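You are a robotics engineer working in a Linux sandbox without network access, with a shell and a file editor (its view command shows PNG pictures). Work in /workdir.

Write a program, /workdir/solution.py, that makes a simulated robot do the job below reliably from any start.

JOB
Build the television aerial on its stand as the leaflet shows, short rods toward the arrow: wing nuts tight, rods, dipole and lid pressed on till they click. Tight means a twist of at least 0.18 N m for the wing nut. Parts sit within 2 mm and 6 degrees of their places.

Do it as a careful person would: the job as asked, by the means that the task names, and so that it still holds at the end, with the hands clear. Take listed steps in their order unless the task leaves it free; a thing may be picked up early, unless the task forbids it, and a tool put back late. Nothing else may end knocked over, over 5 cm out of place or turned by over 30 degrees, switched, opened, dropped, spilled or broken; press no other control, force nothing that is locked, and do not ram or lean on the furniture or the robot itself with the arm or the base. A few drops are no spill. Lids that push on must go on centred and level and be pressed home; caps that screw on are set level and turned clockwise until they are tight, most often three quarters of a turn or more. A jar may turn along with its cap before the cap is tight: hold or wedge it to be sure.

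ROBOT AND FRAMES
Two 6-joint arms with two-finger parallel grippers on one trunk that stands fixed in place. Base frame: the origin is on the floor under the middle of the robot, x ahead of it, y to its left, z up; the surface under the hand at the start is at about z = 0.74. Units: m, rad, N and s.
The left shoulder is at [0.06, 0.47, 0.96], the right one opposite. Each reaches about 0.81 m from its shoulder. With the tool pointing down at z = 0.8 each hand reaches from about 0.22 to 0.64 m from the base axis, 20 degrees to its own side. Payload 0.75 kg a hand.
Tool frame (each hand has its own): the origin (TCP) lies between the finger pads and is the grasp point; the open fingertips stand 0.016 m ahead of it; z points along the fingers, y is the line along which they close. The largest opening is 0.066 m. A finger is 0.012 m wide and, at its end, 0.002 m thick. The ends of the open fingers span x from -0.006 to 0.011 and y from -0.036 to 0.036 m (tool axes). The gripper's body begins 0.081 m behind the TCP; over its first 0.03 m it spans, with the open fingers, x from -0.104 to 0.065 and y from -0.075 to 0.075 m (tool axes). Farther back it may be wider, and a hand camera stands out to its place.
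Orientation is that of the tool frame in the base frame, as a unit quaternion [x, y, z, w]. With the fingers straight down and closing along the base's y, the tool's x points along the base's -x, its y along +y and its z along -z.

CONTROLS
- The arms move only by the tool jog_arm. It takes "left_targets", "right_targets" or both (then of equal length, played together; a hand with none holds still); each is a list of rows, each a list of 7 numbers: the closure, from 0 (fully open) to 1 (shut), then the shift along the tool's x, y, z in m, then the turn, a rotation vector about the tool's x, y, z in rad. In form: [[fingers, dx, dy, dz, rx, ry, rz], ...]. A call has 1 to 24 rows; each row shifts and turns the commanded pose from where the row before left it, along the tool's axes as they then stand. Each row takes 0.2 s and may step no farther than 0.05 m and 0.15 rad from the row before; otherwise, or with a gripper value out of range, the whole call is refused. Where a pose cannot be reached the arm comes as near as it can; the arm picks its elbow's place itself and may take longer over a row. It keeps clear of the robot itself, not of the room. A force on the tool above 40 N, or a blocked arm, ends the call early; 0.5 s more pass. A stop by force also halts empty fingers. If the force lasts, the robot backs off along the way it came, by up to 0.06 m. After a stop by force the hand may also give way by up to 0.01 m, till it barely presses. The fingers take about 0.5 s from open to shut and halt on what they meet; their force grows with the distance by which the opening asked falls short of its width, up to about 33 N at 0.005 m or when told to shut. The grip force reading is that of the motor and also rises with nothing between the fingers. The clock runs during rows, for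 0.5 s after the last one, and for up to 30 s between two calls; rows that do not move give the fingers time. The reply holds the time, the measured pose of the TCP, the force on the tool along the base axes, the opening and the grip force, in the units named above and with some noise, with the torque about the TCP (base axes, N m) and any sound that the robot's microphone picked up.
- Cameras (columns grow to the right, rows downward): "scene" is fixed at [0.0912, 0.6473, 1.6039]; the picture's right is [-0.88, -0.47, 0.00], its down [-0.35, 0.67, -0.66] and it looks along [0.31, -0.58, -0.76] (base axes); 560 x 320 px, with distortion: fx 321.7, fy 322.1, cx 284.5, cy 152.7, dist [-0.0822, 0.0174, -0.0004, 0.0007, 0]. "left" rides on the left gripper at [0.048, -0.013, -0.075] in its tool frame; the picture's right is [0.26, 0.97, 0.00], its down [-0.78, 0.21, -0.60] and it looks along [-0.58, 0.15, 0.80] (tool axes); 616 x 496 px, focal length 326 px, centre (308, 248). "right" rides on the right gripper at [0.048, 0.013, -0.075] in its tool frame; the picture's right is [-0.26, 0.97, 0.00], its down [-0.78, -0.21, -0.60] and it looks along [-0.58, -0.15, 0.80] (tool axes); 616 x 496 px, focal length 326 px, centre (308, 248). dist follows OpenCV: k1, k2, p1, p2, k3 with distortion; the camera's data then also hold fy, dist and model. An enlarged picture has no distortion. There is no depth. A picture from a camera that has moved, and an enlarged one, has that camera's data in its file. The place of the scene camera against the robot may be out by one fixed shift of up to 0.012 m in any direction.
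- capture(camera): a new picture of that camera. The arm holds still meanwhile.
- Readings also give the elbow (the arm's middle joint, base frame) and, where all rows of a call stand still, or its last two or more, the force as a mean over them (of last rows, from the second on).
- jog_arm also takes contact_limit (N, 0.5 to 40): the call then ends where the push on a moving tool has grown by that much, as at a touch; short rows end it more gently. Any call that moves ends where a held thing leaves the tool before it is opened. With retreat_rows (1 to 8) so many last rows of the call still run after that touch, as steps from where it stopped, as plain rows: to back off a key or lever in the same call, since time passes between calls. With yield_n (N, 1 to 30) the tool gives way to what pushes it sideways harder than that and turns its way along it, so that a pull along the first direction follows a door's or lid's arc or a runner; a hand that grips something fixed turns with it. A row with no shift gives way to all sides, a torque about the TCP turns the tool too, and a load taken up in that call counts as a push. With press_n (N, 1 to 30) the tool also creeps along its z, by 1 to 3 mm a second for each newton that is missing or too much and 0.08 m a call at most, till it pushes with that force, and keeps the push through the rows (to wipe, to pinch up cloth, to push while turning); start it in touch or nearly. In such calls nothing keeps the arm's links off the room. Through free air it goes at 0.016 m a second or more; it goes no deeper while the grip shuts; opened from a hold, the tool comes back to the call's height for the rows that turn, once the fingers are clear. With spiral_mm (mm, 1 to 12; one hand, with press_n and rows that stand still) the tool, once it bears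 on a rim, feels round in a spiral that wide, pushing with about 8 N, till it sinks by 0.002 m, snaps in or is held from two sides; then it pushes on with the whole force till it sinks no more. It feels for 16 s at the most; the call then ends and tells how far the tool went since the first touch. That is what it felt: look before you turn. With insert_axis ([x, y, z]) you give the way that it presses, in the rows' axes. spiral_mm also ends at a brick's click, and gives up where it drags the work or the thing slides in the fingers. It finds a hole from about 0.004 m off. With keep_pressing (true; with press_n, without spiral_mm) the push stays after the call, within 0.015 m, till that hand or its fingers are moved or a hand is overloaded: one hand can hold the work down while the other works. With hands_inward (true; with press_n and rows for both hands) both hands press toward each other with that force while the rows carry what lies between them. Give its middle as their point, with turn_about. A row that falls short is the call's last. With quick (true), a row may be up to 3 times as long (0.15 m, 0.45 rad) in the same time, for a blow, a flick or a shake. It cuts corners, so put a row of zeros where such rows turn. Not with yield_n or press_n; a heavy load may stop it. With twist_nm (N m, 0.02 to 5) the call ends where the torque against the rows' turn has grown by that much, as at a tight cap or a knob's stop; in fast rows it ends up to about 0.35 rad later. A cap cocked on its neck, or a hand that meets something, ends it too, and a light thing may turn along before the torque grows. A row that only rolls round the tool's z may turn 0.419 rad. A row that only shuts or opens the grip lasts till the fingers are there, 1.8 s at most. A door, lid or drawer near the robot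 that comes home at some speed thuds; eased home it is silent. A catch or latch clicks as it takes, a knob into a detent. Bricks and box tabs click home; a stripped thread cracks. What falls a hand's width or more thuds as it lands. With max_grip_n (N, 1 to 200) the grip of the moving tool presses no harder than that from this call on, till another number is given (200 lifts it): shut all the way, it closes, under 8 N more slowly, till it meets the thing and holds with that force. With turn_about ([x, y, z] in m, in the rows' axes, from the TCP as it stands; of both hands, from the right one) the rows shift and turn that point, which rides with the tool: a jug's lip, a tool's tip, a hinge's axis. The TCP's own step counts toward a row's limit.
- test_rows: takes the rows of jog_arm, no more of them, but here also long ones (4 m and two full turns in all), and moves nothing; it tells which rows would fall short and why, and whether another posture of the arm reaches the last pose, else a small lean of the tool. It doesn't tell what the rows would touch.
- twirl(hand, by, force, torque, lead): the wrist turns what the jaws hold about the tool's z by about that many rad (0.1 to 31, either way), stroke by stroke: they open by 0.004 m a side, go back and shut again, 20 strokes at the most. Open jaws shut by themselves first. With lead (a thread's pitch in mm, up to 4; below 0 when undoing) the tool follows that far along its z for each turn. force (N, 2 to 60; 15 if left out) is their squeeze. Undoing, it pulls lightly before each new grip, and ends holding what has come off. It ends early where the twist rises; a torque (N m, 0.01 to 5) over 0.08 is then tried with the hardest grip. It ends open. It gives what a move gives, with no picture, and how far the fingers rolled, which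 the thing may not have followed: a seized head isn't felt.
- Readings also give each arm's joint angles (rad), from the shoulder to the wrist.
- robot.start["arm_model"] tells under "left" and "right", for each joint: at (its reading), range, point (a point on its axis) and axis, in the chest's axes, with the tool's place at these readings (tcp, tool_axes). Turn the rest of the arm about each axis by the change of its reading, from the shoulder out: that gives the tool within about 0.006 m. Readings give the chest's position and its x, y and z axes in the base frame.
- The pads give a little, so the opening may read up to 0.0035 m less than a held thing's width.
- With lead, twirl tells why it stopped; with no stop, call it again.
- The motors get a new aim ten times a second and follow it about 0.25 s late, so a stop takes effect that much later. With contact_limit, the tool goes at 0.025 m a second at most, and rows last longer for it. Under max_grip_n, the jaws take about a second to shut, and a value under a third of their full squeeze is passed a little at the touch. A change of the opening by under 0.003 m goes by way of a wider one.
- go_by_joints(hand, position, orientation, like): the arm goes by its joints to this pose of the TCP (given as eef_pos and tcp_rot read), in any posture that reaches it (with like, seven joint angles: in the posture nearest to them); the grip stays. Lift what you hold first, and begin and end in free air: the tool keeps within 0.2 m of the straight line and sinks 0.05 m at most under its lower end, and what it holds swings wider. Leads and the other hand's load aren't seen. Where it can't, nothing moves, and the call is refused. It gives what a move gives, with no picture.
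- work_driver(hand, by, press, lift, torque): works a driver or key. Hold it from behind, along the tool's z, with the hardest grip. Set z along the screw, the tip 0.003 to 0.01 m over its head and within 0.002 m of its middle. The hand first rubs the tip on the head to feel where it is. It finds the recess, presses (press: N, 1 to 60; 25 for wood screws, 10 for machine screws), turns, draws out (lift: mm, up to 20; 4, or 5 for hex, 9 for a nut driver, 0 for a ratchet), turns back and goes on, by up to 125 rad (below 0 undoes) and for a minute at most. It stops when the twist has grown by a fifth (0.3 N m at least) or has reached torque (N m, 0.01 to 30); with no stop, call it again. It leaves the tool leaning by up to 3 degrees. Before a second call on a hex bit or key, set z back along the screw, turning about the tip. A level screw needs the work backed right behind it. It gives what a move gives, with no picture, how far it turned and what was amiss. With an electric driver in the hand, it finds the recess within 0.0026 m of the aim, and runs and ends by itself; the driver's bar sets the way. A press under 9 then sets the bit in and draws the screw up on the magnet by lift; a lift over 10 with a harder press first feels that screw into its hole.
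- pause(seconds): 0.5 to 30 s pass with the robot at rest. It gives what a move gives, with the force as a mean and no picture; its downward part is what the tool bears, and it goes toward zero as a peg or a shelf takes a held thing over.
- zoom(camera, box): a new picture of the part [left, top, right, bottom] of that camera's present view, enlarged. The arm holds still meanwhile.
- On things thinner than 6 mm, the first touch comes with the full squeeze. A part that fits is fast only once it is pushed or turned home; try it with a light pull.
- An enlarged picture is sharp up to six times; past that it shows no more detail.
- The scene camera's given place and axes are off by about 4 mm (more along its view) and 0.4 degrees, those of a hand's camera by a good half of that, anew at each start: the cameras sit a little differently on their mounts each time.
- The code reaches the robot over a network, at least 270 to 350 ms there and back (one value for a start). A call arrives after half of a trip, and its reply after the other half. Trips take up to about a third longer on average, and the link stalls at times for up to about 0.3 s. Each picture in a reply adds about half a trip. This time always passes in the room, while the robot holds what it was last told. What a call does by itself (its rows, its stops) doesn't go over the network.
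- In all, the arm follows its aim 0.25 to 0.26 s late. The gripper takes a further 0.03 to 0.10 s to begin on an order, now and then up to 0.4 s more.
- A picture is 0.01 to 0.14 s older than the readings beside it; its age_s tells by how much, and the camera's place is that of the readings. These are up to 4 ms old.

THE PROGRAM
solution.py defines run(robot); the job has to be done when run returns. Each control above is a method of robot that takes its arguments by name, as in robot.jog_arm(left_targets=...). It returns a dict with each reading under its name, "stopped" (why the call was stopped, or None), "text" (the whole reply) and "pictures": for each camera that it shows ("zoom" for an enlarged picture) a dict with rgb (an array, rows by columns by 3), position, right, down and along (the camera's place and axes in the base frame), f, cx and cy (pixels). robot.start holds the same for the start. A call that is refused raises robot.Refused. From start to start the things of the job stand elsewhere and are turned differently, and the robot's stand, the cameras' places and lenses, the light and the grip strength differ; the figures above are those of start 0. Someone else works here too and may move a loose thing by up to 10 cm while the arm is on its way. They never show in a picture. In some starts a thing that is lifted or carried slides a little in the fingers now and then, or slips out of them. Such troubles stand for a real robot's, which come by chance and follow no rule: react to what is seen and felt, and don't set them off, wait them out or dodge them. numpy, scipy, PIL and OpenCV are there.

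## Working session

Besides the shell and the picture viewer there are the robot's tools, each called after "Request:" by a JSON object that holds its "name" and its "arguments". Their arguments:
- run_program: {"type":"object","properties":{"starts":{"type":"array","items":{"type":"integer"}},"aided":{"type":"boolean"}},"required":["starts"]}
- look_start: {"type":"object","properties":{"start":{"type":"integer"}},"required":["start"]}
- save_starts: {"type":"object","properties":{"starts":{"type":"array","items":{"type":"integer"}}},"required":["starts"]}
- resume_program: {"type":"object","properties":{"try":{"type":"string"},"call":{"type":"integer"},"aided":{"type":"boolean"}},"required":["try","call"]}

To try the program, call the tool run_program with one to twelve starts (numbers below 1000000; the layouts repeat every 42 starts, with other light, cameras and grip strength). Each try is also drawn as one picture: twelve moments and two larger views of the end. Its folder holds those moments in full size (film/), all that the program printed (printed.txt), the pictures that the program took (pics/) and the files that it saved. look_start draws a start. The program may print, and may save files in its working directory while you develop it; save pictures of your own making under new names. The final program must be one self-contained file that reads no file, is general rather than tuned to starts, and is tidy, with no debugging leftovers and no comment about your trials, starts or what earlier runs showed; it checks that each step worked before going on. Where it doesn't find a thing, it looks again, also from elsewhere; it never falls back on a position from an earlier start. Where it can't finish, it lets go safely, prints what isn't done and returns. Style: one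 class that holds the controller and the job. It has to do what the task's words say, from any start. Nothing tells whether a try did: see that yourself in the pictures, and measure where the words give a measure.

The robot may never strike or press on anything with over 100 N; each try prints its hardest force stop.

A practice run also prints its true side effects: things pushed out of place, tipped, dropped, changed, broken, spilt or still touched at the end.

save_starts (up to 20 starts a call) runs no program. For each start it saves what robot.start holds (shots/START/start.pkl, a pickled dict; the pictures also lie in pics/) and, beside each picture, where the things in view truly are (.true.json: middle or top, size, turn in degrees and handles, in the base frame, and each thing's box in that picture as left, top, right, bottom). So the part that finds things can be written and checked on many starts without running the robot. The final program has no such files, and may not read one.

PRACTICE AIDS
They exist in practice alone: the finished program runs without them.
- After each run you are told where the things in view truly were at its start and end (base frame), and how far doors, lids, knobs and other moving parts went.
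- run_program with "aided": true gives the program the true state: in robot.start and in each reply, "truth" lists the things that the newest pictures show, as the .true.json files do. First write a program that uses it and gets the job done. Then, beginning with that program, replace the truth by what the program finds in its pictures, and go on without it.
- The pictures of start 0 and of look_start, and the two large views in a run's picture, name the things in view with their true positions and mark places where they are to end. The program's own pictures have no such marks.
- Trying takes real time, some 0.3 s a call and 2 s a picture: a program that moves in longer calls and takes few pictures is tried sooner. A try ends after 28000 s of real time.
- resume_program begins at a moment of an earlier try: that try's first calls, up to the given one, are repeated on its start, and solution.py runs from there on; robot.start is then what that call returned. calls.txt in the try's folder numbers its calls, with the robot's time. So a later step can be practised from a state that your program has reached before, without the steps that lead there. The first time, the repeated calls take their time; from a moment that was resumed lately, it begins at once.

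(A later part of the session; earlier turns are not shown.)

```bash
cd /workdir; cat src/e_plan.py; cat src/g_plan.py
```

```text
# ---------------------------------------------------------------- room for the hand
BODY = assemble(box(-16, 26, -77, 77, -96, -70) + box(24, 68, -26, 26, -92, -66) + box(-35, 32, -30, 30, -215, -60)
                + box(-114, -33, -24, 24, -143, -98))
ROBOT = np.array([(x, y, 0.835) for x in (0.08, 0.13, 0.175) for y in np.arange(-0.7, 0.7, 0.01)]
                 + [(0.06 + 0.07 * np.cos(a), y + 0.07 * np.sin(a), z) for y in (-0.47, 0.47)
                    for a in np.arange(-2, 2.1, 0.25) for z in np.arange(0.85, 1.0, 0.015)])
EASEL = np.array([(0.2 + 0.35 * z, y, z) for y in np.arange(-0.25, 0.25, 0.012) for z in np.arange(0, 0.24, 0.015)])
WALL = np.array([(x, -0.785, z) for x in np.arange(-0.3, 0.45, 0.02) for z in np.arange(0, 0.5, 0.02)])
PARKED = np.array([-0.1, -0.15, 1.55, 0, 1.65, 0])


def surface_points(shape):
    """Points along the edges and across the faces of a shape's solids."""
    points = []
    for solid in shape.solids:
        on = np.abs(solid.corners @ solid.planes[:, :3].T - solid.planes[:, 3]) < 1e-6
        for (a, faces_a), (b, faces_b) in itertools.combinations(zip(solid.corners, on), 2):
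            if (faces_a & faces_b).any():
                points.append(np.linspace(a, b, int(norm(a - b) / 0.004) + 2))
    points = np.vstack(points)
    return points[np.unique(np.round(points / 0.002), axis=0, return_index=True)[1]]


CLOUDS = {kind: surface_points(shape) for kind, shape in SHAPES.items()}


def distance(shape, points, far=0.03):
    """About how far the nearest of the points is from a shape, in its frame; far at the most."""
    low, high = shape.corners.min(0) - far, shape.corners.max(0) + far
    points = points[((points > low) & (points < high)).all(1)]
    return float((shape.planes[..., :3] @ points.T - shape.planes[..., 3:]).max(1).min(initial=far))


def lowest(shape, T):
    return float((shape.corners @ T[2, :3]).min() + T[2, 3])


def fingertips_low(T, width):
    return min(lowest(FINGERS[s], T @ shift(y=s * width / 2)) for s in (-1, 1))


def hand_room(T, width, points):
    """The room that the hand has to spare among the points; the body needs more of it than the fingers."""
    p = move(inv(T), points)
    body = min(distance(BODY, p), lowest(BODY, T) - MAT)
    p[:, 1] = np.abs(p[:, 1]) - width / 2
    return min(distance(FINGERS[1], p) - 0.001, (body - 0.005) / 2)


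def arm_room(hand, q, points):
    wrist, elbow = links(hand, q)[0][[4, 2], :3, 3]
    p = points[points[:, 2] > min(wrist[2], elbow[2]) - 0.07] - elbow
    along = wrist - elbow
    aside = p - np.outer(np.clip(p @ along / (along @ along), 0, 1), along)
    return float(np.linalg.norm(aside, axis=1).min(initial=1)) - 0.04


def lean(T):
    """How far the fingers are from pointing down."""
    return np.pi - tilt(T)


def strain(q, T):
    """How poor a posture is for fine work: a stretched arm, a leaning hand, joints near their ends."""
    if q is None or q[2] < 0.56 or lean(T) > 72 * DEG:
        return np.inf
    ends = np.maximum(0.3 - np.minimum(q - LOWEST, HIGHEST - q), 0)
    return (max(1.1 - q[2], 0) / 0.3) ** 2 + (lean(T) / (35 * DEG)) ** 2 + 10 * float(ends @ ends) + 80 * ends[5] ** 2 + 0.1 * q[3] ** 2


# ---------------------------------------------------------------- how the parts can be held, and where they go
def grips(point, width, yaw=0, fits=True, cost=0.0, pitches=range(-48, 49, 8), rolls=(0,), depth=5.0, spare=5.0):
    """Ways to pinch a point of a part (mm and degrees), the fingertips at most depth below it.

    With those that fit it can be mounted, even if the fingertips are some spare mm deeper."""
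    found = []
    for flip, pitch, roll in itertools.product((0, 180), pitches, rolls):
        R = tool_axes((yaw + flip) * DEG, pitch * DEG, roll * DEG)
        G = frame(R, np.array(point) * MM - R @ PAD)
        too_deep = (point[2] - depth) * MM - fingertips_low(G, width * MM) if fits else 0
        found.append(Rec(G=lifted(G, max(too_deep, 0)), width=width * MM, fits=fits, cost=cost, spare=spare * MM))
    return found


def pinches(point, width, axis):
    """Ways from all round to pinch a point of a part along one of its axes, for a part that has fallen over."""
    pitches = [pitch for pitch in range(-180, 180, 15) if abs(pitch) > 48 or axis == 'z']
    return grips(point, width, 90 * (axis == 'x'), False, 0.5, pitches, (90 * (axis == 'z'),))


def taps(top):
    """Ways to set the shut fingertips on the middle of a part that is so many mm high."""
    found = []
    for yaw, pitch in itertools.product(range(0, 360, 30), range(-45, 46, 15)):
        R = tool_axes(yaw * DEG, pitch * DEG, 0)
        corners = np.vstack([FINGERS[s].corners for s in (-1, 1)]) @ R.T
        found.append(frame(R, top * MM * UP - corners[corners[:, 2] < corners[:, 2].min() + 0.001].mean(0)))
    return found


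ALL_ROUND = range(-180, 180, 15)
TAPS = {'lid': taps(26), **dict.fromkeys(ROD_LENGTHS, taps(24))}
ROD_GRIPS = grips((0, 0, 18.5), 14, 90, depth=7, spare=2.5) + [grip for s in (-1, 1) for grip in (
    grips((0, 24 * s, 16), 9.7, 90, cost=2.5, pitches=range(-32, 33, 16), rolls=(-15, 0, 15), depth=8)
    + grips((0, 24 * s, 16), 9.7, 90, False, 0.5, pitches=(-24, 0, 24), rolls=[r for r in ALL_ROUND if abs(r) > 15])
    + grips((0, 52 * s, 16), 9.7, 90, False, 2.5, pitches=range(-48, 49, 24), rolls=(-30, 0, 30, -90, 90, 180)))]
GRIPS = {
    'boom': grips((8, 0, 8.5), 15, depth=6) + pinches((8, 0, 7.5), 15, 'z'),
    'clamp': grips((0, 0, 7.5), 22.2) + pinches((0, 0, 6), 12, 'z') + [
        grip for x in (-23, 23) for grip in grips((x, 0, 7.5), 22.2, fits=False, cost=0.7) + pinches((x, 0, 6), 22.2, 'y')],
    'nut': grips((0, 0, 5), 14.5, depth=3.8) + grips((0, 0, 12), 31.5, 90, False, 0.5, ALL_ROUND) + pinches((0, 0, 4.5), 14.5, 'y')
        + [grip for y in (-7, 7) for grip in grips((0, y, 4.5), 9, 0, False, 3.0, ALL_ROUND, (90,))],
    'bracket': grips((-4.5, 0, 21), 14.8) + grips((19.5, 0, 53), 14.8, cost=0.7) + [
        grip for x, top in STEPS[1:] for grip in pinches((x, 0, top - 6), 14.8, 'y') + pinches((x + 3, 0, top - 6), 12, 'z')]
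        + grips((43.4, 0, 87), 24, 90, False, 0.5, ALL_ROUND),
    'dipole': grips((0, 0, 20), 44.6, 90, depth=3.5) + grips((0, 0, 20), 54, cost=0.5, depth=3.7)
        + pinches((0, 0, 18.4), 44.6, 'x') + pinches((0, 0, 18.4), 54, 'y') + pinches((14, 9.5, 14), 28, 'z') + pinches((-14, 9.5, 14), 28, 'z')
        + [grip for y in (-60, 60) for grip in grips((0, y, 17), 38.6, 90, False, 2.0, ALL_ROUND)],
    'balun': grips((0, 0, 15), 16, 90, depth=6) + grips((0, 0, 15), 21.2, depth=6)
        + pinches((0, 0, 11), 16, 'x') + pinches((0, 0, 11), 21.2, 'y') + pinches((0, 0, 0.6), 28, 'x') + pinches((0, 0, 0.6), 38, 'y'),
    'lid': grips((0, 0, 14), 44, 90, depth=7) + grips((0, 0, 14), 54, cost=0.5, depth=7)
        + pinches((0, 0, 12), 44, 'x') + pinches((0, 0, 12), 54, 'y'),
    **dict.fromkeys(ROD_LENGTHS, ROD_GRIPS)}
MIDDLES = {'stand': (0, 0, 10), 'boom': (13, 0, 7.5), 'clamp': (0, 0, 7.5), 'nut': (0, 0, 7), 'bracket': (8, 0, 34), 'dipole': (0, 0, 18), 'balun': (0, 0, 7),
           'lid': (0, 0, 15), **dict.fromkeys(ROD_LENGTHS, (0, 0, 15))}
SMALL, STRADDLING = ('clamp', 'nut', 'balun', 'lid'), ('dipole', *ROD_LENGTHS)
STROKE, CLEAR, DRIVE, CLENCH = np.pi + 0.65, 0.042, 0.017, 0.0135


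def resting(kind, R):
    """The pose into which a part falls when it is let go on a level surface (z = 0), turned by R."""
    corners = SHAPES[kind].corners - np.array(MIDDLES[kind]) * MM
    for size in (0.05, 0.01, 0.002):
        tips = np.array([np.eye(3)] + [turn(size * axis) for axis in spokes(UP, 16)[:16]])
        rolls = np.array([turn(size * axis) for axis in np.vstack([np.eye(3), -np.eye(3)])])
        for _ in range(200):
            ways = np.vstack([tips @ R, R @ rolls])
            best = np.argmax((ways[:, 2] @ corners.T).min(1) - 1e-7 * (np.arange(len(ways)) > 0))
            R = ways[best]
            if not best:
                break
    return grounded(kind, R)


def grounded(kind, R):
    return lifted(frame(R), -lowest(SHAPES[kind], frame(R)))


def righting(kind, G, width):
    """The ways to set a part that is held so down on z = 0, first those in which it falls least and ends most nearly upright."""
    upright, middle = grounded(kind, np.eye(3)), np.append(np.array(MIDDLES[kind]) * MM, 1)
    options = [Rec(held=upright, lands=upright, cost=lean(G))] if lean(G) < 48.5 * DEG else []
    for bearing, drop in itertools.product(() if options else np.arange(8) * np.pi / 4, (0, 0.012)):
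        turns = {slant: ry(slant) @ rz(bearing) @ DOWN @ G[:3, :3].T for slant in np.arange(10, 71, 5) * DEG}
        for slant in sorted(turns, key=lambda slant: -turns[slant][2, 2]):
            held = lifted(grounded(kind, turns[slant]), drop)
            if lowest(BODY, held @ G) > 0.007 and fingertips_low(held @ G, width + 0.008) > 0.001 and (held - upright)[2] @ middle < 0.04:
                lands = max((resting(kind, ry(error) @ turns[slant]) for error in (-6 * DEG, 3 * DEG)), key=tilt)
                cost = 8 * tilt(lands) + 2 * tilt(inv(lands) @ held) + (held - lands)[2] @ middle / 0.006 + slant
                options.append(Rec(held=held, lands=lands, cost=cost))
                break
    return sorted(options, key=lambda option: option.cost)


def leaflet_step(kind, on, x, z, first, turns=2, thread=0.0):
    """A part's seat (mm) on another, how far above it they first meet, in how many ways it can be turned there,
    and how far it is screwed down from there."""
    seats = [frame(rz(2 * np.pi * k / turns), (x * MM, 0, z * MM)) for k in range(turns)]
    return Rec(kind=kind, on=on, seats=seats, first=first * MM, thread=thread * MM, clicks=kind in ('dipole', 'lid', *ROD_LENGTHS))


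LEAFLET = [leaflet_step(*entry) for entry in (
    ('boom', 'stand', -10.1, 85.8, 26.2, 1), ('clamp', 'boom', 0, 6, 11.2),
    ('nut', 'boom', -25, 23.6, 2.6, 18, 5.6), ('nut', 'boom', 25, 23.6, 2.6, 18, 5.6),
    ('bracket', 'boom', -220.5, 5.5, 13, 1), ('nut', 'boom', -265, 25.4, 2.6, 18, 6.9),
    ('dipole', 'boom', -125, 5.2, 9.8), ('balun', 'dipole', 0, 23, 5), ('lid', 'dipole', 0, 22, 6),
    *[('reflector', 'bracket', x, top - 9.1, 9.1) for x, top in STEPS],
    *[(kind, 'boom', x, 5.9, 9.1) for kind, places in (('red', (-68, 70)), ('yellow', (125, 180)), ('green', (235, 290))) for x in places])]


def effort(hand, T):
    return strain(inverse(hand, T, 0.04), T)


def posture_cost(hand, T, width, points, rise=0.008):
    """How hard it is to work with the tool at T, to come to it along the fingers and to rise from it."""
    cost = effort(hand, T)
    if cost == np.inf or inverse(hand, lifted(T, rise), 0.02) is None or inverse(hand, backed(T, 0.05), 0.02) is None:
        return np.inf
    near = points[np.abs(points - backed(T, 0.06)[:3, 3]).max(1) < 0.17]
    room = np.inf
    for U in (T, backed(T, 0.02), backed(T, 0.045), lifted(T, rise)):
        room = min(room, hand_room(U, width, near))
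        if room < 0:
            return np.inf
    if arm_room(hand, inverse(hand, T), points) < 0.005:
        return np.inf
    return cost + 2 * max(1 - room / 0.003, 0)


def skews(kind, grip, bold=False):
    """By how much (degrees) the jaws may be twisted and tipped against a grip. Small parts turn into line, and a nut's hub is round."""
    if kind == 'nut':
        return [(twist, 0) for twist in (0, 14, -14, 28, -28, 42, -42)[:7 if grip.fits or bold else 3]]
    if bold:
        return list(itertools.product((0, 12, -12, 24, -24, 36, -36, 48, -48), (0, 8, -8, 16, -16, 24, -24)))[1:]
    return [(0, 0), (10, 0), (-10, 0)][:3 if kind in SMALL else 1]


def pick_option(hand, grip, kind, T, points, bold=False):
    """The best way to take a part that lies at T with this grip.

    A nut that lies on its side is taken with level jaws, and by its wings with the fingertips on the ground."""
    rolled_over = kind == 'nut' and abs(T[2, 1]) > 0.7
    plain, best = T @ frame(rz(-math.atan(T[2, 0] / T[2, 1]) if rolled_over else 0)) @ grip.G, None
    if lean(plain) > 53 * DEG or norm(plain[:2, 3] - SHOULDER[hand][:2]) > 0.76 or (rolled_over and abs(plain[2, 1]) > 0.5):
        return None
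    floor, own, pad = max(lowest(SHAPES[kind], T), TABLE), move(T, CLOUDS[kind]), move(plain, PAD)
    groping = rolled_over and grip.width > 0.03
    for twist, tip in skews(kind, grip, bold):
        cost = grip.cost + abs(twist) / (35 if kind == 'nut' and grip.fits else 12) + abs(tip) / 6
        tool = turned(turned(plain, tip * DEG * np.cross(plain[:3, 1], UP), pad), twist * DEG * UP, pad) if twist or tip else plain
        if cost + effort(hand, tool) >= (best.cost if best else np.inf):
            continue
        p = move(inv(tool), own)
        between = np.abs(p[(np.abs(p[:, 0] - PAD[0]) < 0.007) & (np.abs(p[:, 2] - 0.008) < 0.008), 1])
        width = max(grip.width, 2 * between.max(initial=0)) if twist or tip else grip.width
        for gap, more in ((0.007, 0), (0.011, 0.2), (0.004, 0.8)):
            opening = min(width + 2 * gap, OPENING)
            higher = max(floor + 0.0012 - fingertips_low(tool, opening), -0.005 if groping else 0)
            if higher < (0.004 if tip else 0.003):
                total = cost + more + posture_cost(hand, lifted(tool, higher), opening, np.vstack([points, own]))
                if total < (best.cost if best else np.inf):
                    best = Rec(cost=total, hand=hand, grip=grip, G=inv(T) @ lifted(tool, higher), opening=opening,
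                               skew=(twist, tip), groping=groping, stage=None)
                    break
    return best


def transfer_picks(kind, T, points, bold=False):
    """All the ways to take a part that lies at T; the bold ones meet a small part at a slant."""
    if kind in SMALL or not bold:
        for grip in sorted(GRIPS[kind], key=lambda grip: lean(T @ grip.G)):
            yield from filter(None, (pick_option(hand, grip, kind, T, points, bold) for hand in HANDS))


def pressing_way(kind, T, points):
    """The best way to press home a part that sits at T: with the shut fingertips, or in the grip where it has no free top."""
    if kind in TAPS:
        ways = [Rec(cost=posture_cost(hand, T @ G, 0, points), hand=hand, G=G, opening=0) for hand in HANDS for G in TAPS[kind]]
    else:
        ways = [pick_option(hand, grip, kind, T, points) for hand in HANDS for grip in GRIPS[kind] if grip.fits]
    return min((way for way in ways if way and way.cost < np.inf), key=lambda way: way.cost, default=None)


def easiest_pick(kind, T, points):
    """The cost of the easiest way to take a part, or of the first that is easy enough."""
    least = np.inf
    for option in itertools.chain(transfer_picks(kind, T, points), transfer_picks(kind, T, points, True)):
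        least = min(least, option.cost)
        if least < 2:
            break
    return least


def seat_option(hand, G, width, step, fixture, points):
    """The cost and the seat that suit a part held so best."""
    ranked = sorted((effort(hand, fixture @ seat @ G), k) for k, seat in enumerate(step.seats) if lean(G) < 53 * DEG)
    costs = [(posture_cost(hand, fixture @ step.seats[k] @ G, width + 0.007, points, step.first + 0.008), k)
             for cost, k in ranked[:4] if cost < np.inf]
    cost, k = min(costs, default=(np.inf, 0))
    return cost, step.seats[k]


def direct_way(kind, T, points, seatings):
    """The best pick of a part at T after which it can be mounted at once."""
    best = None
    for seating in seatings:
        if best and seating.cost + seating.grip.cost >= best.cost:
            break
        option = pick_option(seating.hand, seating.grip, kind, T, points)
        if option and (best is None or option.cost + seating.cost < best.cost):
            best = option
            best.cost += seating.cost
    return best


def rolled(T, angle):
    """The tool's pose when the middle of the fingers is on the axis of T and they are rolled about it."""
    return T @ frame(rz(angle)) @ shift(x=-PAD[0])


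def turning_way(hand, seat, points):
    """The best posture for spinning a nut down to its seat by rolling the wrist: the joints at the middle of a stroke."""
    near, best = points[np.abs(points - seat).max(1) < 0.25], None
    rolls = np.arange(-11, 12) * STROKE / 15
    for slant, bearing in [(0, 0)] + list(itertools.product(np.arange(5, 31, 5) * DEG, np.arange(12) * 30 * DEG)):
        R = rz(bearing) @ ry(slant) @ DOWN
        for higher in (0, 0.003):
            tips = max(0.002 + 0.023 * math.sin(slant), 0.007) + higher
            T = frame(R, seat + 0.014 * UP - (0.0157 - (0.014 - tips) / math.cos(slant)) * R[:, 2])
            q = inverse(hand, T, -0.2)
            if q is None:
                continue
            q[5] = 0
            T = forward(hand, q)
            cost = effort(hand, T) + (slant / 0.3) ** 2 + higher / 0.01
            if cost >= (best.cost if best else np.inf) or inverse(hand, backed(T, 0.04), 0.02) is None or arm_room(hand, q, points) < 0.005:
                continue
            rooms = np.array([hand_room(rolled(T, roll), CLEAR, near) for roll in rolls])
            for k in range(len(rolls) - 15):
                total, middle = cost + 3 * max(1 - rooms[k:k + 16].min() / 0.003, 0) ** 2, (rolls[k] + rolls[k + 15]) / 2
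                if total + 0.1 * abs(middle) < (best.cost if best else np.inf):
                    best = Rec(cost=total + 0.1 * abs(middle), hand=hand, T=T @ frame(rz(middle)), room=rooms[k:k + 16].min())
    return best

    # ---- planning
    def layout(self):
        """Each part's kind and pose."""
        return {name: (node.kind, self.pose(name)) for name, node in self.nodes.items() if node.kind}

    def loose(self, kind):
        """The parts of a kind whose place is known and that are yet to be mounted."""
        return [name for name, node in self.nodes.items() if node.kind == kind and name not in self.mounted]

    def obstacles(self, layout, without=None):
        """Points on the robot, the wall and the parts of a layout, without one of them and what is mounted on that."""
        wall = move(self.pose('mat'), WALL) + [0, 1.5 * self.doubt('mat')[1], 0]
        gone = [name for name, node in self.nodes.items() if without and without in (name, node.parent)]
        return np.vstack([ROBOT, wall] + [move(T, CLOUDS[kind]) for name, (kind, T) in layout.items() if name not in gone])

    def foresee(self, index, name):
        """The obstacles as they will be when a step's turn has come for a part, and the pose of what it goes on."""
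        layout, used = self.layout(), {name, *self.mounted}
        del layout[name]
        for k in range(len(self.mounted), index):
            step = self.steps[k]
            other = step.kind if step.kind in SINGLE else k
            if other != name:
                layout[other] = (step.kind, layout[step.on][1] @ step.seats[0])
        return self.obstacles(layout), layout[self.steps[index].on][1]

    def seatings(self, step, fixture, points):
        """The hands and grips with which a step can be done, the best first."""
        options = [Rec(hand=hand, grip=grip, cost=1.5 * seat_option(hand, grip.G, grip.width, step, fixture, points)[0])
                   for hand in HANDS for grip in GRIPS[step.kind] if grip.fits]
        return sorted([o for o in options if o.cost < np.inf], key=lambda o: o.cost + o.grip.cost)

    def free_spots(self, points, depth):
        """Places on the mat within depth of its middle line, each with its distance to the nearest thing that stands or hangs there."""
        spots = move(self.pose('mat'), np.array([(x, y, 0) for x in np.arange(-depth, depth + 0.01, 0.025) for y in np.arange(-0.4, 0.41, 0.025)]))
        clear = cKDTree(points[:, :2]).query(spots[:, :2])[0]
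        return spots[clear > 0.022], clear[clear > 0.022]

    def on_mat(self, kind, T):
        """Whether a part at T has its foot on the mat and keeps off the leaflet behind it."""
        corners = move(inv(self.pose('mat')) @ T, SHAPES[kind].corners)
        foot = corners[corners[:, 2] < corners[:, 2].min() + 0.002]
        return (np.abs(foot[:, :2]) < MAT_SIZE / 2 - 0.015).all() and np.abs(corners[:, 0]).max() < MAT_SIZE[0] / 2 + 0.01

    def staging(self, kind, hand, G, width, now, then, seatings):
        """Where and how to set a held part down, the more upright the better."""
        stages = (self.stage_for(kind, hand, G, width, way, now, then, seatings) for way in righting(kind, G, width)[:3])
        return next(filter(None, stages), None)

    def stage_for(self, kind, hand, G, width, setting, now, then, seatings):
        """Where to set a held part down so that it is easy to take up again, if possible straight for its step.

        now and then are the obstacles at the two times."""
        held, lands = setting.held, setting.lands
        spots, clear = self.free_spots(np.vstack([now, then]), 0.1 if tilt(inv(held) @ lands) > 0.05 else 0.15)
        stretch = {h: (np.maximum(np.linalg.norm(spots[:, :2] - SHOULDER[h][:2], axis=1) - 0.5, 0) / 0.06) ** 2 for h in HANDS}
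        handy = [grip for grip in sorted(GRIPS[kind], key=lambda grip: lean(lands @ grip.G)) if lean(lands @ grip.G) < 53 * DEG]
        righters = [Rec(hand=h, grip=grip, cost=2.0) for grip in handy if lean(grip.G) < 48.5 * DEG for h in HANDS]
        anyhow = [Rec(hand=hand, grip=grip, cost=5.0 if tilt(lands) < 0.1 else 15.0) for grip in handy[:16]]
        for takers in filter(None, ((seatings if tilt(lands) < 0.1 else righters)[:12], anyhow)):
            rank = stretch[hand] + np.min([stretch[s.hand] for s in takers[:6]], 0) + np.maximum(0.06 - clear, 0) / 0.02
            found = []
            for k in np.argsort(rank)[:70]:
                near = [p[np.abs(p - spots[k]).max(1) < 0.32] for p in (now, then)]
                stages = [frame(rz(a), spots[k]) for a in heading(self.pose('mat')) + np.arange(12) * 30 * DEG]
                stages = [S for S in stages if self.on_mat(kind, S @ lands)]
                rough = [effort(hand, S @ held @ G) + min(s.cost + effort(s.hand, S @ lands @ s.grip.G) for s in takers) for S in stages]
                for cost, S in sorted(zip(rough, stages), key=lambda item: item[0])[:5]:
                    room = min(distance(SHAPES[kind], move(inv(S @ lands), p)) for p in near) if cost < np.inf else 0
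                    cost = posture_cost(hand, S @ held @ G, width + 0.008, near[0]) if room > 0.012 else np.inf
                    way = direct_way(kind, S @ lands, near[1], takers) if cost < np.inf else None
                    if way:
                        found.append(Rec(cost=setting.cost + cost + way.cost + (0.03 - room) / 0.01 + 0.3 * rank[k], T=S @ held, lands=S @ lands))
                        break
                if len(found) == 4:
                    break
            if found:
                return min(found, key=lambda o: o.cost)
        return None

    def staged_way(self, kind, T, now, then, seatings):
        """The best pick of a part at T for setting it down at a better place."""
        picks, found = list(transfer_picks(kind, T, now)), []
        picks = picks or list(transfer_picks(kind, T, now, bold=True))
        righted = lambda option: min((way.cost for way in righting(kind, option.G, option.grip.width)), default=np.inf)
        for option in sorted(sorted(picks, key=lambda o: o.cost)[:40], key=lambda o: o.cost + righted(o))[:6]:
            stage = self.staging(kind, option.hand, option.G, option.grip.width, now, then, seatings)
            if stage:
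                found.append(Rec(**{**vars(option), 'cost': option.cost + stage.cost + 3, 'stage': stage}))
            if len(found) == 2:
                break
        return min(found, key=lambda o: o.cost, default=None)

    def best_way(self, step):
        """The part to take next for a step, and how: straight to its seat, or to a better place first."""
        layout, names = self.layout(), self.loose(step.kind)
        seat = (layout[step.on][1] @ step.seats[0])[:3, 3]
        names = [name for name in names if norm(layout[name][1][:3, 3] - seat) < 0.02] or names
        points = {name: self.obstacles(layout, name) for name in names}
        seatings = self.seatings(step, layout[step.on][1], points[names[0]] if len(names) == 1 else self.obstacles(layout))
        ways = {name: direct_way(step.kind, layout[name][1], points[name], seatings) for name in names}
        for name in sorted(names, key=lambda n: tilt(layout[n][1])):
            if min(way.cost if way else np.inf for way in ways.values()) > seatings[0].cost + 7 + 3 * self.transfers:
                staged = self.staged_way(step.kind, layout[name][1], points[name], points[name], seatings)
                ways[name] = min(filter(None, (ways[name], staged)), key=lambda way: way.cost, default=None)
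        return min(((name, way) for name, way in ways.items() if way), key=lambda item: item[1].cost, default=(names[0], None))

    def clearing(self, name, taken):
        """How to move a part aside now, if it will be hard to reach once the part that is to be taken has been mounted."""
        step, layout = self.steps[len(self.mounted)], self.layout()
        kind, T = layout[name]
        after = {**layout, taken: (step.kind, layout[step.on][1] @ step.seats[0])}
        if distance(SHAPES[step.kind], move(inv(after[taken][1]) @ T, CLOUDS[kind]), 0.2) >= 0.2 or all(s.kind != kind for s in self.steps):  # dev
            return None  # dev
        if distance(SHAPES[step.kind], move(inv(after[taken][1]) @ T, CLOUDS[kind]), 0.2) >= 0.2:
            return None
        later = easiest_pick(kind, T, self.obstacles(after, name))
        now = self.obstacles(layout, name)
        if later < 3 or easiest_pick(kind, T, now) > min(later - 1, 20):
            return None
        index = max(k for k, s in enumerate(self.steps) if s.kind == kind)
        then, fixture = self.foresee(index, name)
        return self.staged_way(kind, T, now, then, self.seatings(self.steps[index], fixture, then))
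```

```bash
cd /workdir; cat src/h_move.py src/h_seek.py; cat src/z_dev.py src/t12.py
```

```text
    # ---- travelling
    def tool_at(self, hand, q):
        """Where the tool truly is when the joints read q."""
        arm = shift(*-SHOULDER[hand]) @ forward(hand, q + self.joint_errors(hand, q)[0])
        return self.nodes[hand + ' base'].T @ arm @ self.nodes[hand + ' wrist'].T @ self.nodes[hand].T

    def load(self, hand):
        return next((name for name, node in self.nodes.items() if node.kind and node.parent == hand), None)

    def surroundings(self, hand):
        """Points on all that a travelling hand has to keep clear of."""
        other = links(OTHER[hand], self.q[OTHER[hand]])[0][[2, 4, 5], :3, 3]
        arm = (np.linspace(other[:-1], other[1:], 12).reshape(-1, 1, 3) + 0.07 * np.vstack([np.eye(3), -np.eye(3)])).reshape(-1, 3)
        return np.vstack([self.obstacles(self.layout(), self.load(hand)), move(self.pose('mat'), EASEL), arm])

    def clearance(self, hand, q, points):
        """The room around the hand, the forearm and the load, which needs more the longer it is, at the joint readings q; 0.03 at the most."""
        T, load, width = self.tool_at(hand, q), self.load(hand), max(self.width(hand), OPENING * (1 - self.closure[hand]))
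        bodies = [(BODY, T, 1)] + [(FINGERS[s], T @ shift(y=s * width / 2), 1) for s in (-1, 1)]
        if load:
            bodies.append((SHAPES[self.nodes[load].kind], T @ self.nodes[load].T, 0.9 + self.span(hand) / 0.25))
        rooms = [arm_room(hand, q, points), 0.03]
        for shape, U, need in bodies:
            corners, far = move(U, shape.corners), 0.03 * need
            near = points[((points > corners.min(0) - far) & (points < corners.max(0) + far)).all(1)]
            rooms += [distance(shape, move(inv(U), near), far) / need, (corners[:, 2].min() - TABLE) / need]
        return min(rooms)

    def span(self, hand):
        """How far the load stands out."""
        return np.abs(SHAPES[self.nodes[self.load(hand)].kind].corners).max() if self.load(hand) else 0

    def above(self, hand, T, height):
        """Joint readings for the pose T raised to a height, and drawn in toward the shoulder as far as need be."""
        inward = unit(np.append(SHOULDER[hand][:2] - T[:2, 3], 0))
        for k in range(9):
            q = self.joints_for(hand, shift(*(0.02 * k * inward + max(height - T[2, 3], 0) * UP)) @ T, 0.02)
            if q is not None and q[2] > 0.6:
                return q
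        return None

    def routes(self, hand, end):
        """Ways through the joints' space to the readings end, the shortest first."""
        S, E = self.pose(hand), self.tool_at(hand, end)
        yield [end]
        for height in (0.85, 0.9, 0.95, 1.0, 1.06):
            for out, back in ((0, 0), (0.05, 0), (0, 0.05), (0.05, 0.05)):
                first, last = backed(S, out), backed(E, back)
                stops = [self.joints_for(hand, first), self.above(hand, first, height), self.above(hand, last, height), self.joints_for(hand, last)]
                yield [q for q in stops if q is not None] + [end]
            near = [self.above(hand, frame(T[:3, :3], SHOULDER[hand] + (T[:3, 3] - SHOULDER[hand]) * [0.8, 0.8, 1]), height) for T in (S, E)]
            yield [q for q in (self.above(hand, S, height), *near, self.above(hand, E, height)) if q is not None] + [end]
        for shifts, height in zip(DETOURS, itertools.cycle((0.92, 0.98, 1.04))):
            first, last = shift(*shifts[0]) @ S, shift(*shifts[1]) @ E
            stops = [self.joints_for(hand, first), self.above(hand, first, height), self.above(hand, last, height), self.joints_for(hand, last)]
            yield [q for q in stops if q is not None] + [end]

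    def travel(self, hand, end, width=None):
        """Takes the hand through free air to the joint readings end, by a route with room to spare."""
        if end is None:
            raise RuntimeError('the place is out of reach')
        if width is not None:
            self.closure[hand] = 1 - width / OPENING
        points, span, best = self.surroundings(hand), self.span(hand), None
        ends = [self.clearance(hand, q, points) for q in (self.q[hand], end)]
        for tried, stops in enumerate(self.routes(hand, end)):
            path, gone, last = [], [0.0], self.q[hand]
            for stop in stops:
                turns = np.abs(stop - last)
                sweep = turns @ [0.5, 0.55, 0.4, 0.1, 0.2, 0.03] + span * (turns[0] + turns[3:].sum())
                count = int(np.ceil(max(sweep / 0.045, turns[3:].sum() / 0.22 + turns[:3].sum() / 0.15) - 0.05))
                shares = np.linspace(0, 1, count + 1)[0 if path and count else 1:]
                path += [last + (stop - last) * share for share in shares]
                gone += [gone[-1] + sweep * share for share in shares]
                last = stop if count else last
            spare = 0.0
            for q, s in zip(path, gone[1:]):
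                need = min(0.025, ends[0] - 0.002 + 0.12 * s, ends[1] - 0.002 + 0.12 * (gone[-1] - s))
                spare = min(spare, (self.clearance(hand, q, points) - need) / (0.6 * abs(need) + 0.003))
                if best and spare <= best.spare:
                    break
            else:
                best = Rec(spare=spare, path=path or [end])
            if best.spare >= (0 if tried < 25 else -0.5):
                break
        log('travel', hand, len(best.path), 'spare', round(best.spare, 1), tried, (np.array(ends) * 1e3).round())  # dev
        if best.spare < -1:
            raise RuntimeError('no free way for the hand')
        if not self.follow(hand, best.path, quick=True):
            raise RuntimeError('the hand was stopped on its way')
        self.note_lead(hand)

    def park(self, hand):
        q = PARKED
        if norm(self.q[hand] - q) > 0.2:
            self.travel(hand, q)

    def lookout(self, hand, point, reach, avoid=()):
        """Joint readings and their cost for a view of a point from about that far above, unlike the views to avoid."""
        options, points = [], self.surroundings(hand)
        for slant, bearing, spin in itertools.product((0, 0.25, 0.5, 0.75), np.arange(8) * np.pi / 4, np.arange(12) * np.pi / 6):
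            R = rz(bearing) @ ry(slant) @ rz(spin) @ DOWN
            if slant or not bearing:
                q = inverse(hand, frame(R @ rx(-0.2), point - reach * R[:, 2]) @ inv(self.lens[hand]), 0.1)
                if q is not None and q[2] > 0.7:
                    alike = sum(max(0, 1 - norm(R[:, 2] - d) / 0.5) for d in avoid)
                    options.append((4 * slant ** 2 + 0.15 * norm(q - self.q[hand]) + 0.15 * abs(q[3]) + 3 * alike, q, R[:, 2]))
        for cost, q, direction in sorted(options, key=lambda o: o[0])[:30]:
            if self.clearance(hand, q, points) > 0.025:
                return Rec(cost=cost, hand=hand, q=q, direction=direction)
        return None

    # ---- finding the parts
    def keep(self, view, number, close=False):
        """Gives a view a frame of its own, so that it stays of use when the hand has moved on."""
        self.add(f'view {number}', view.camera, np.eye(4), np.full(6, 1e-6))
        view.camera, view.close = f'view {number}', close
        self.attach(view.camera, None)
        return view

    def enter(self, name, kind, T):
        """Enters a part that lies about at T."""
        self.add(name, None, T, np.ones(6), kind=kind)
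        self.P[self.nodes[name].at, self.nodes[name].at] = lying_doubt(kind, T, 30)

    def forget(self, name):
        self.lost_at = self.pose(name)[:3, 3]
        self.attach(name, None)
        self.nodes[name].kind = None

    def ground(self, name):
        """Takes in that a part lies flat, if its foot is clearly on the mat or clearly beside it."""
        kind, T = self.nodes[name].kind, self.pose(name)
        rest = max(RESTS[kind], key=lambda U: U[2, :3] @ T[2, :3])
        flat = frame(turn(np.cross(T[:3, :3] @ rest[2, :3], UP)) @ T[:3, :3], T[:3, 3])
        corners = move(inv(self.pose('mat')) @ flat, SHAPES[kind].corners)
        beyond = (np.abs(corners[corners[:, 2] < corners[:, 2].min() + 0.003, :2]) - MAT_SIZE / 2).max(1)
        if rest[2, :3] @ T[2, :3] > 0.95 and (beyond.max() < -0.006 or beyond.min() > 0.006):
            height = (MAT if beyond.max() < 0 else TABLE) - lowest(SHAPES[kind], flat)
            if abs(height) < 0.005:
                D, J = self.relative(name, None)
                A = adjoint(inv(frame(D[:3, :3])))
                H = A.T @ np.diag(1 / spread(1e3, 1e3, 0.6, 0.4, 0.4, 1e3) ** 2) @ A
                self.update(J, H, H @ offset(D, lifted(flat, height)))

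    def shown(self, view, points):
        """The share of some points (base frame) that lie in the free area of a view."""
        uv = np.rint(project(view, move(inv(self.pose(view.camera)), points))).astype(int)
        uv = uv[((uv >= 0) & (uv < view.size)).all(1)]
        return view.free[uv[:, 1], uv[:, 0]].sum() / len(points)

    def distrust(self, kind, place):
        """How much more it takes to believe in a part at a place: where one was not borne out before, or where print looks like a nut."""
        printed = kind == 'nut' and (np.abs(move(inv(self.pose('mat')), place)[:2] - LABEL) < LABEL_SIZE / 2).all()
        return 0.3 * printed + 0.08 * sum(other == kind and norm((place - there)[:2]) < 0.025 for other, there in self.refuted)

    def weigh(self, views, kind, T, seen_in):
        """How far all the views bear out that a part lies at T, as it was seen in one of them."""
        (first, K), option = self.chain(seen_in.camera), Rec(kind=kind, T=T, seen_in=seen_in, views=[], close=False)
        option.evidence = -self.distrust(kind, T[:3, 3])
        for view in views:
            shown = self.shown(view, move(T, CLOUDS[kind]))
            if shown > 0.3:
                camera, J = self.chain(view.camera)
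                C = inv(camera) @ T
                J = adjoint(inv(first) @ T) @ K - adjoint(C) @ J
                found = search(view, TELLING[kind], C, J @ self.P @ J.T + np.diag(spread(2, 2, 3, 3, 3, 2) ** 2), view.blockers, 2)
                value = found.score * likeness(view, kind, found.C) - 0.004 * found.odd if found else 0
                value *= 1 if tilt(T) < 0.5 else 0.9 if tilt(T) < 2 else 0.8
                option.evidence += shown * (value - 0.22) * (2 if view.close else 1)
                option.close |= view.close
                option.views += [view] * (value > 0.25 and view is not seen_in)
        return option

    def spots(self, views, kinds, only=None):
        """Where the views show something like the mark of a missing part of those kinds, first where they agree best."""
        kind = next(filter(self.missing, kinds), None)
        if kind is None:
            return []
        for view in views:
            view.blockers = self.blockers(view)
            view.free = ~silhouette(view, view.blockers, 4)
        found = [patches(view, self.pose(view.camera), kind, view.free) for view in views]
        for spot in itertools.chain(*found):
            values = [max((other.value for other in others if norm(other.place - spot.place) < 0.02), default=0)
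                      for view, others in zip(views, found) if self.shown(view, spot.place[None])]
            spot.kinds, spot.rank = kinds, spot.value + (kind != 'boom') * 3 * sum(values) / (len(values) + 1) - 3 * self.distrust(kind, spot.place)
        wanted = [spot for spot in itertools.chain(*found) if (only is None or any(spot.view is view for view in only))
                  and (np.abs(move(inv(self.pose('mat')), spot.place)[:2]) < WORK_AREA).all()]
        return sorted(wanted, key=lambda spot: -spot.rank)

    def missing(self, kind):
        names = [kind] if MARKS[kind].count == 1 else [f'{kind} {k + 1}' for k in range(MARKS[kind].count)]
        return [name for name in names if name not in self.nodes or not self.nodes[name].kind]

    def accept(self, option):
        """Enters a part that was found, unless another thing is in its place or it turns out to float or to be sunk."""
        kind, name = option.kind, self.missing(option.kind)[0]
        if distance(SHAPES[kind], move(inv(option.T), self.obstacles(self.layout()))) < -0.002:
            return False
        self.enter(name, kind, option.T)
        for view in [option.seen_in] + option.views:
            self.locate(view, name, tries=0 if view is option.seen_in else 3)
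        log('accepted', name, round(option.evidence, 2), brief(self.pose(name)), len(option.views), 'low', round(lowest(SHAPES[kind], self.pose(name)) * 1e3))  # dev
        if not option.close and not TABLE - 0.007 < lowest(SHAPES[kind], self.pose(name)) < MAT + 0.007:
            self.nodes[name].kind = None
            return False
        self.ground(name)
        return True

    def explain(self, views, spot, kinds):
        """The part of those kinds, and its pose, that accounts best for a spot, and whether that is beyond doubt; or None.

        The boom's row of holes looks alike in several poses, so those next to the best are weighed too."""
        view, camera, options = spot.view, self.pose(spot.view.camera), []
        for kind in filter(self.missing, kinds):
            poses = matches(view, camera, kind, guesses(spot, camera, kind, view.free), view.blockers)
            options += [self.weigh(views, kind, T, view) for T in poses]
        for _ in range(4 if options and 'boom' in kinds else 0):
            twins = [max(options, key=lambda option: option.evidence).T @ twin for twin in BOOM_TWINS]
            options += [self.weigh(views, 'boom', T, view) for T in twins if all(norm((T - o.T) @ [0.1, 0, 0, 1]) > 0.012 for o in options)]
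        log('  spot', (spot.place[:2] * 1e3).round(), view.camera, round(spot.rank, 2), [f'{o.kind} {o.evidence:.2f} t{tilt(o.T) / DEG:.0f}' for o in options])  # dev
        if not options:
            return None
        best, *rivals = sorted(options, key=lambda option: -option.evidence)
        plain = tilt(best.T) < 0.5 and all(rival.evidence < (0.65 if best.kind == 'boom' else 0.8) * best.evidence for rival in rivals)
        best.sure = best.evidence > (0.55 if best.kind == 'boom' else 0.3) and (plain or best.close)
        return best

    def recognise(self, views, patience, only=None):
        """Enters those of the missing parts that the views show clearly, or only those that catch the eye in some of them.

        Returns the spots that are left to explain, the most promising first."""
        left = []
        for kinds in FAMILIES:
            tried, failures, spots = [], 0, self.spots(views, kinds, only)
            while spots and failures < patience:
                spot = spots.pop(0)
                if sum(norm(other.place - spot.place) < 0.02 for other in tried) < 2:
                    best = self.explain(views, spot, kinds)
                    tried.append(spot)
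                    if best and best.sure and self.accept(best):
                        spots = self.spots(views, kinds, only)
                    else:
                        failures += 1
                        spot.rank += 4 * max(best.evidence, 0) if best else 0
                        left.append(spot)
            left += spots
        return sorted(left, key=lambda spot: -spot.rank)

    def lacking(self):
        return [name for kind in MARKS for name in self.missing(kind)]

    def look_down(self, views, point, reach, hands=None):
        """Adds to the views one of a point from about that far, from a side that it has not been seen from."""
        cameras = [self.pose(view.camera) for view in views]
        avoid = [T[:3, 2] for T in cameras if norm(T[:3, 3] + reach * T[:3, 2] - point) < 0.09]
        for hand in hands or HANDS[::1 if point[1] > 0 else -1]:
            if not self.load(hand):
                self.park(OTHER[hand])
                lookout = self.lookout(hand, point, reach, avoid)
                if lookout:
                    self.travel(hand, lookout.q, OPENING)
                    views.append(self.keep(self.picture(hand), len(views), reach < 0.26))
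                    return

    def survey(self, views):
        for hand in HANDS:
            for x, y in SURVEY:
                self.look_down(views, np.array([x, y * SIDE[hand], MAT]), 0.34, [hand])

    def examine(self, views, spots, count):
        """Takes a close look at the most promising of the spots, until nothing is missing."""
        seen = []
        for spot in spots:
            if len(seen) < count and any(map(self.missing, spot.kinds)) and all(norm(spot.place - place) > 0.05 for place in seen):
                seen.append(spot.place)
                before = len(views)
                for _ in range(2):
                    self.look_down(views, spot.place, 0.2)
                self.recognise(views, 3, views[before:])

    def seek(self, kind=None):
        """Looks for the missing parts: near the place where one was lost, and if that yields none of the kind that is needed,
        all over the table and once more from other sides."""
        views, place, self.lost_at = [], self.lost_at, None
        if place is not None:
            for _ in range(2):
                self.look_down(views, np.append(place[:2], MAT), 0.3)
            self.examine(views, self.recognise(views, 6), 2)
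        for _ in range(2):
            if self.lacking() and not (kind and self.loose(kind)):
                self.survey(views)
                if not self.layout():
                    self.find_mat(views)
                self.dump_views(views)  # dev
                self.examine(views, self.recognise(views, 10), 8)
        if kind and not self.loose(kind):
            raise RuntimeError(f'no {kind} is to be found')

    def find_stand(self):
        """Looks for the stand after it has been pushed out of its place."""
        views = []
        self.loosen('stand', 8 * SLIDING)
        for _ in range(2):
            self.look_down(views, self.pose('stand')[:3, 3], 0.33)
        if not [view for view in views if self.locate_work(view, spread(25, 25, 0.1, 0.03, 0.03, 6))]:
            raise RuntimeError('the stand is not to be found')
        self.shifted = False

    def find_mat(self, views):
        """Finds the mat as the rectangle of its size that holds the most blue, and lines the views up on its outline."""
        grid = np.stack(np.meshgrid(np.arange(0, 1, 0.005), np.arange(-0.8, 0.9, 0.005), [MAT], indexing='ij'), -1)[:, :, 0]
        votes, counts = np.zeros((2, *grid.shape[:2]), np.float32)
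        for view in views:
            uv, free = project(view, move(inv(self.pose(view.camera)), grid)).astype(np.float32), ~silhouette(view, view.fingers, 4)
            votes += cv2.remap((2 * colour_map(view, 'blue') - 1) * free, uv, None, cv2.INTER_NEAREST)
            counts += cv2.remap(free.astype(np.float32), uv, None, cv2.INTER_NEAREST)
        score = cv2.blur(votes / (counts + 0.1), tuple(int(v) for v in np.rint(MAT_SIZE[::-1] / 0.005)), borderType=cv2.BORDER_CONSTANT)
        self.add('mat', None, shift(*grid[np.unravel_index(score.argmax(), score.shape)]), spread(25, 25, 0.3, 0.03, 0.03, 0.5))
        for view in views:
            C, J = self.relative('mat', view.camera)
            cover, plain = J @ self.P @ J.T + np.diag(MAT_NOISE ** 2), mat_view(view, C)
            found = plain and search(plain, MAT_SHAPE, C, cover, view.fingers)
            if found and found.score > 0.4 and found.odd < 30:
                self.absorb(J, cover, found, MAT_NOISE)
            log('mat', view.camera, found and (round(found.score, 2), round(found.odd)))  # dev

# ================= development only
import pickle, os, json, time, sys, traceback
np.set_printoptions(precision=2, suppress=True, linewidth=200)
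KINDS = {'aerial stand': 'stand', 'aerial boom': 'boom', 'boom clamp': 'clamp', 'reflector bracket': 'bracket', 'balun board': 'balun', 'wing nut': 'nut',
         'folded dipole': 'dipole', 'dipole lid': 'lid', 'reflector rod': 'reflector', 'long director rod': 'red', 'medium director rod': 'yellow', 'short director rod': 'green'}
def log(*a):
    with open('log.txt', 'a') as f: print(f'[{Spy.count}]', *a, file=f)
def mm(x): return (np.array(x) / [MM, MM, MM, DEG, DEG, DEG]).round(1)
def brief(T): return f'{(T[:3,3]*1e3).round(1)} yaw {heading(T)/DEG:.1f} up {(T[:3,2]/DEG).round(1)[:2]}'
class Spy:
    count = 0; limit = 1e9
    def __init__(s, robot): s.r = robot; s.start = robot.start; s.Refused = robot.Refused
    def __getattr__(s, name):
        f = getattr(s.r, name)
        def g(**k):
            r = f(**k); Spy.count += 1
            if r.get('time_s', 0) > Spy.limit: raise SystemExit('time limit')
            extra = [l for l in r['text'].split('\n') if not l.startswith(('time_s', 'left_', 'right_', 'chest', 'truth', 'left joints', 'right joints', 'stops so far'))] if name not in ('capture', 'zoom') else [l for l in r['text'].split('\n') if 'heard' in l]
            if r.get('stopped') or extra: log('   reply', name, r.get('stopped'), [e for e in extra if e])
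            with open('trace.txt', 'a') as t: print(Spy.count, name, {a: (len(v) if 'targets' in a else v) for a, v in k.items() if a not in ('like', 'position', 'orientation')}, r.get('time_s'), *[r.get(h + x) for h in HANDS if h in str(k) for x in ('_eef_pos', '_joint angles', '_force', '_ft_torque', '_gripper_width')], file=t)
            if 'truth' in r: Spy.truth = r['truth']
            return r
        return g
def overlay(view, items):
    im = ((view.rgb[..., ::-1] / 255.) ** 0.7 * 255).astype(np.uint8).copy() if not hasattr(view, 'im') else view.im
    for shape, C, bl, col in items:
        s = samples(view, shape, C, bl, 500)
        if len(s.p):
            for x, y in np.rint(image_edges(view, C, s)[0]).astype(int): im[y, x] = col
    view.im = im
    return im
def trace_fit(self, view, name, found, good, wide, shape):
    if not hasattr(view, 'n'):
        view.n = Spy.count; os.makedirs('fit', exist_ok=True)
    if good or not name.startswith('nut'):
        C = found.C if found else inv(self.pose(view.camera)) @ self.pose(name.strip('+'))
        cv2.imwrite(f'fit/{view.n:04d}.jpg', overlay(view, [(shape, C, self.blockers(view, self.mounted if '+' in name else [name]), ((255, 0, 255) if wide else (255, 255, 0) if '+' in name else (0, 255, 255)) if good else (0, 0, 255))]), [1, 93])
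    log('  wide' if wide else '  fit', name, 'none' if not found else f'{"ok" if good else "BAD"} score {found.score:.2f} odd {found.odd:.1f} share {found.share:.2f} away {mm(found.away)}')
AerialBuilder.trace_fit = trace_fit
def checkpoint(self, tag):
    os.makedirs('state', exist_ok=True)
    d = {k: v for k, v in vars(self).items() if k != 'robot'}; d['_start'] = self.robot.start; d['_count'] = Spy.count
    pickle.dump(d, open(f'state/{Spy.count:04d}_{tag}.pkl', 'wb')); log('CHECKPOINT', tag, 't', self.reply['time_s'], 'cpu', round(time.process_time()), 'wall', time.strftime('%H:%M:%S'))
AerialBuilder.checkpoint = checkpoint
def revive(robot, path):
    d = pickle.load(open(path, 'rb')); b = AerialBuilder.__new__(AerialBuilder)
    spy = Spy(robot); spy.start = d.pop('_start'); Spy.count = d.pop('_count'); vars(b).update(d); b.robot = spy
    return b
def begin(robot):
    if robot.start.get('time_s', 1) > 0 or 'left_eef_pos' not in robot.start:
        paths = open('/workdir/src/resume.txt').read().strip().split('\n')
        gap = lambda p: abs(pickle.load(open(p, 'rb'))['reply']['time_s'] - robot.start.get('time_s', 0))
        return revive(robot, min(paths, key=gap))
    return AerialBuilder(Spy(robot))
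def true_pose(t):
    kind = KINDS[t['name']]; c = SHAPES[kind].corners; mid = (c.min(0) + c.max(0)) / 2
    if kind == 'balun': mid[2] = 0.01
    return kind, frame(rz(t['yaw'] * DEG), t['centre']) @ shift(*-mid)
def from_truth(self, things):
    n = {}
    for t in things:
        kind, T = true_pose(t); n[kind] = n.get(kind, 0) + 1
        self.add(f'{kind} {n[kind]}' if kind in ('nut', *ROD_LENGTHS) else kind, None, T, spread(1, 1, 0.5, 0.2, 0.2, 0.6), kind=kind)
def show_truth(self, hand, *kinds, above=0.):
    if 'truth' not in self.robot.start: return
    r = self.robot.capture(camera='scene')
    for t in ([] if 'truth' not in r else r['truth']['things'] if isinstance(r['truth'], dict) else r['truth']):
        if KINDS.get(t['name']) in kinds and t['centre'][2] > above: log('   TRUTH', {k: v for k, v in t.items() if k not in ('box', 'size')})

def state(b, hand, tag=''):
    r = b.reply
    log(tag, 'F', r[hand + '_force'], 'M', r[hand + '_ft_torque'], 'w', r[hand + '_gripper_width'], r[hand + '_gripper_force'], 'lag', ((b.q[hand] - b.aim[hand]) * 1e3).round(0), 'tool', (b.pose(hand)[:3, 3] * 1e3).round(1))

def dump_views(self, views):
    pickle.dump(dict(shots=[dict(rgb=v.rgb, f=v.f, c=v.c, hand=v.hand, q=v.q, width=v.width, close=v.close, truth=[]) for v in views], start=self.robot.start), open('survey.pkl', 'wb'))
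AerialBuilder.dump_views = dump_views
def run(robot):
    b = begin(robot); Spy.limit = LIMIT
    try:
        if not b.layout():
            b.attempt(b.prepare); log('LAYOUT', b.lacking(), *[f'\n    {n} {brief(T)}' for n, (k, T) in b.layout().items()]); b.checkpoint('survey')
        while len(b.mounted) < min(len(b.steps), UPTO):
            step = b.steps[len(b.mounted)]
            if not b.complete(step):
                log('GAVE UP', step.kind); print('GAVE UP', step.kind); b.placed = None
                if step.kind == 'boom': break
                for hand in HANDS: any(b.attempt(b.retire, hand) for _ in range(2))
                b.steps = b.steps[:len(b.mounted)] + [s for s in b.steps[len(b.mounted) + 1:] if s.on != step.kind]
        for hand in HANDS: b.attempt(b.retire, hand)
        print('mounted', len(b.mounted), 't', b.reply['time_s'])
    except BaseException:
        log(traceback.format_exc()); print(traceback.format_exc()[-100:], len(b.mounted))
LIMIT, UPTO = 2500, 99
```

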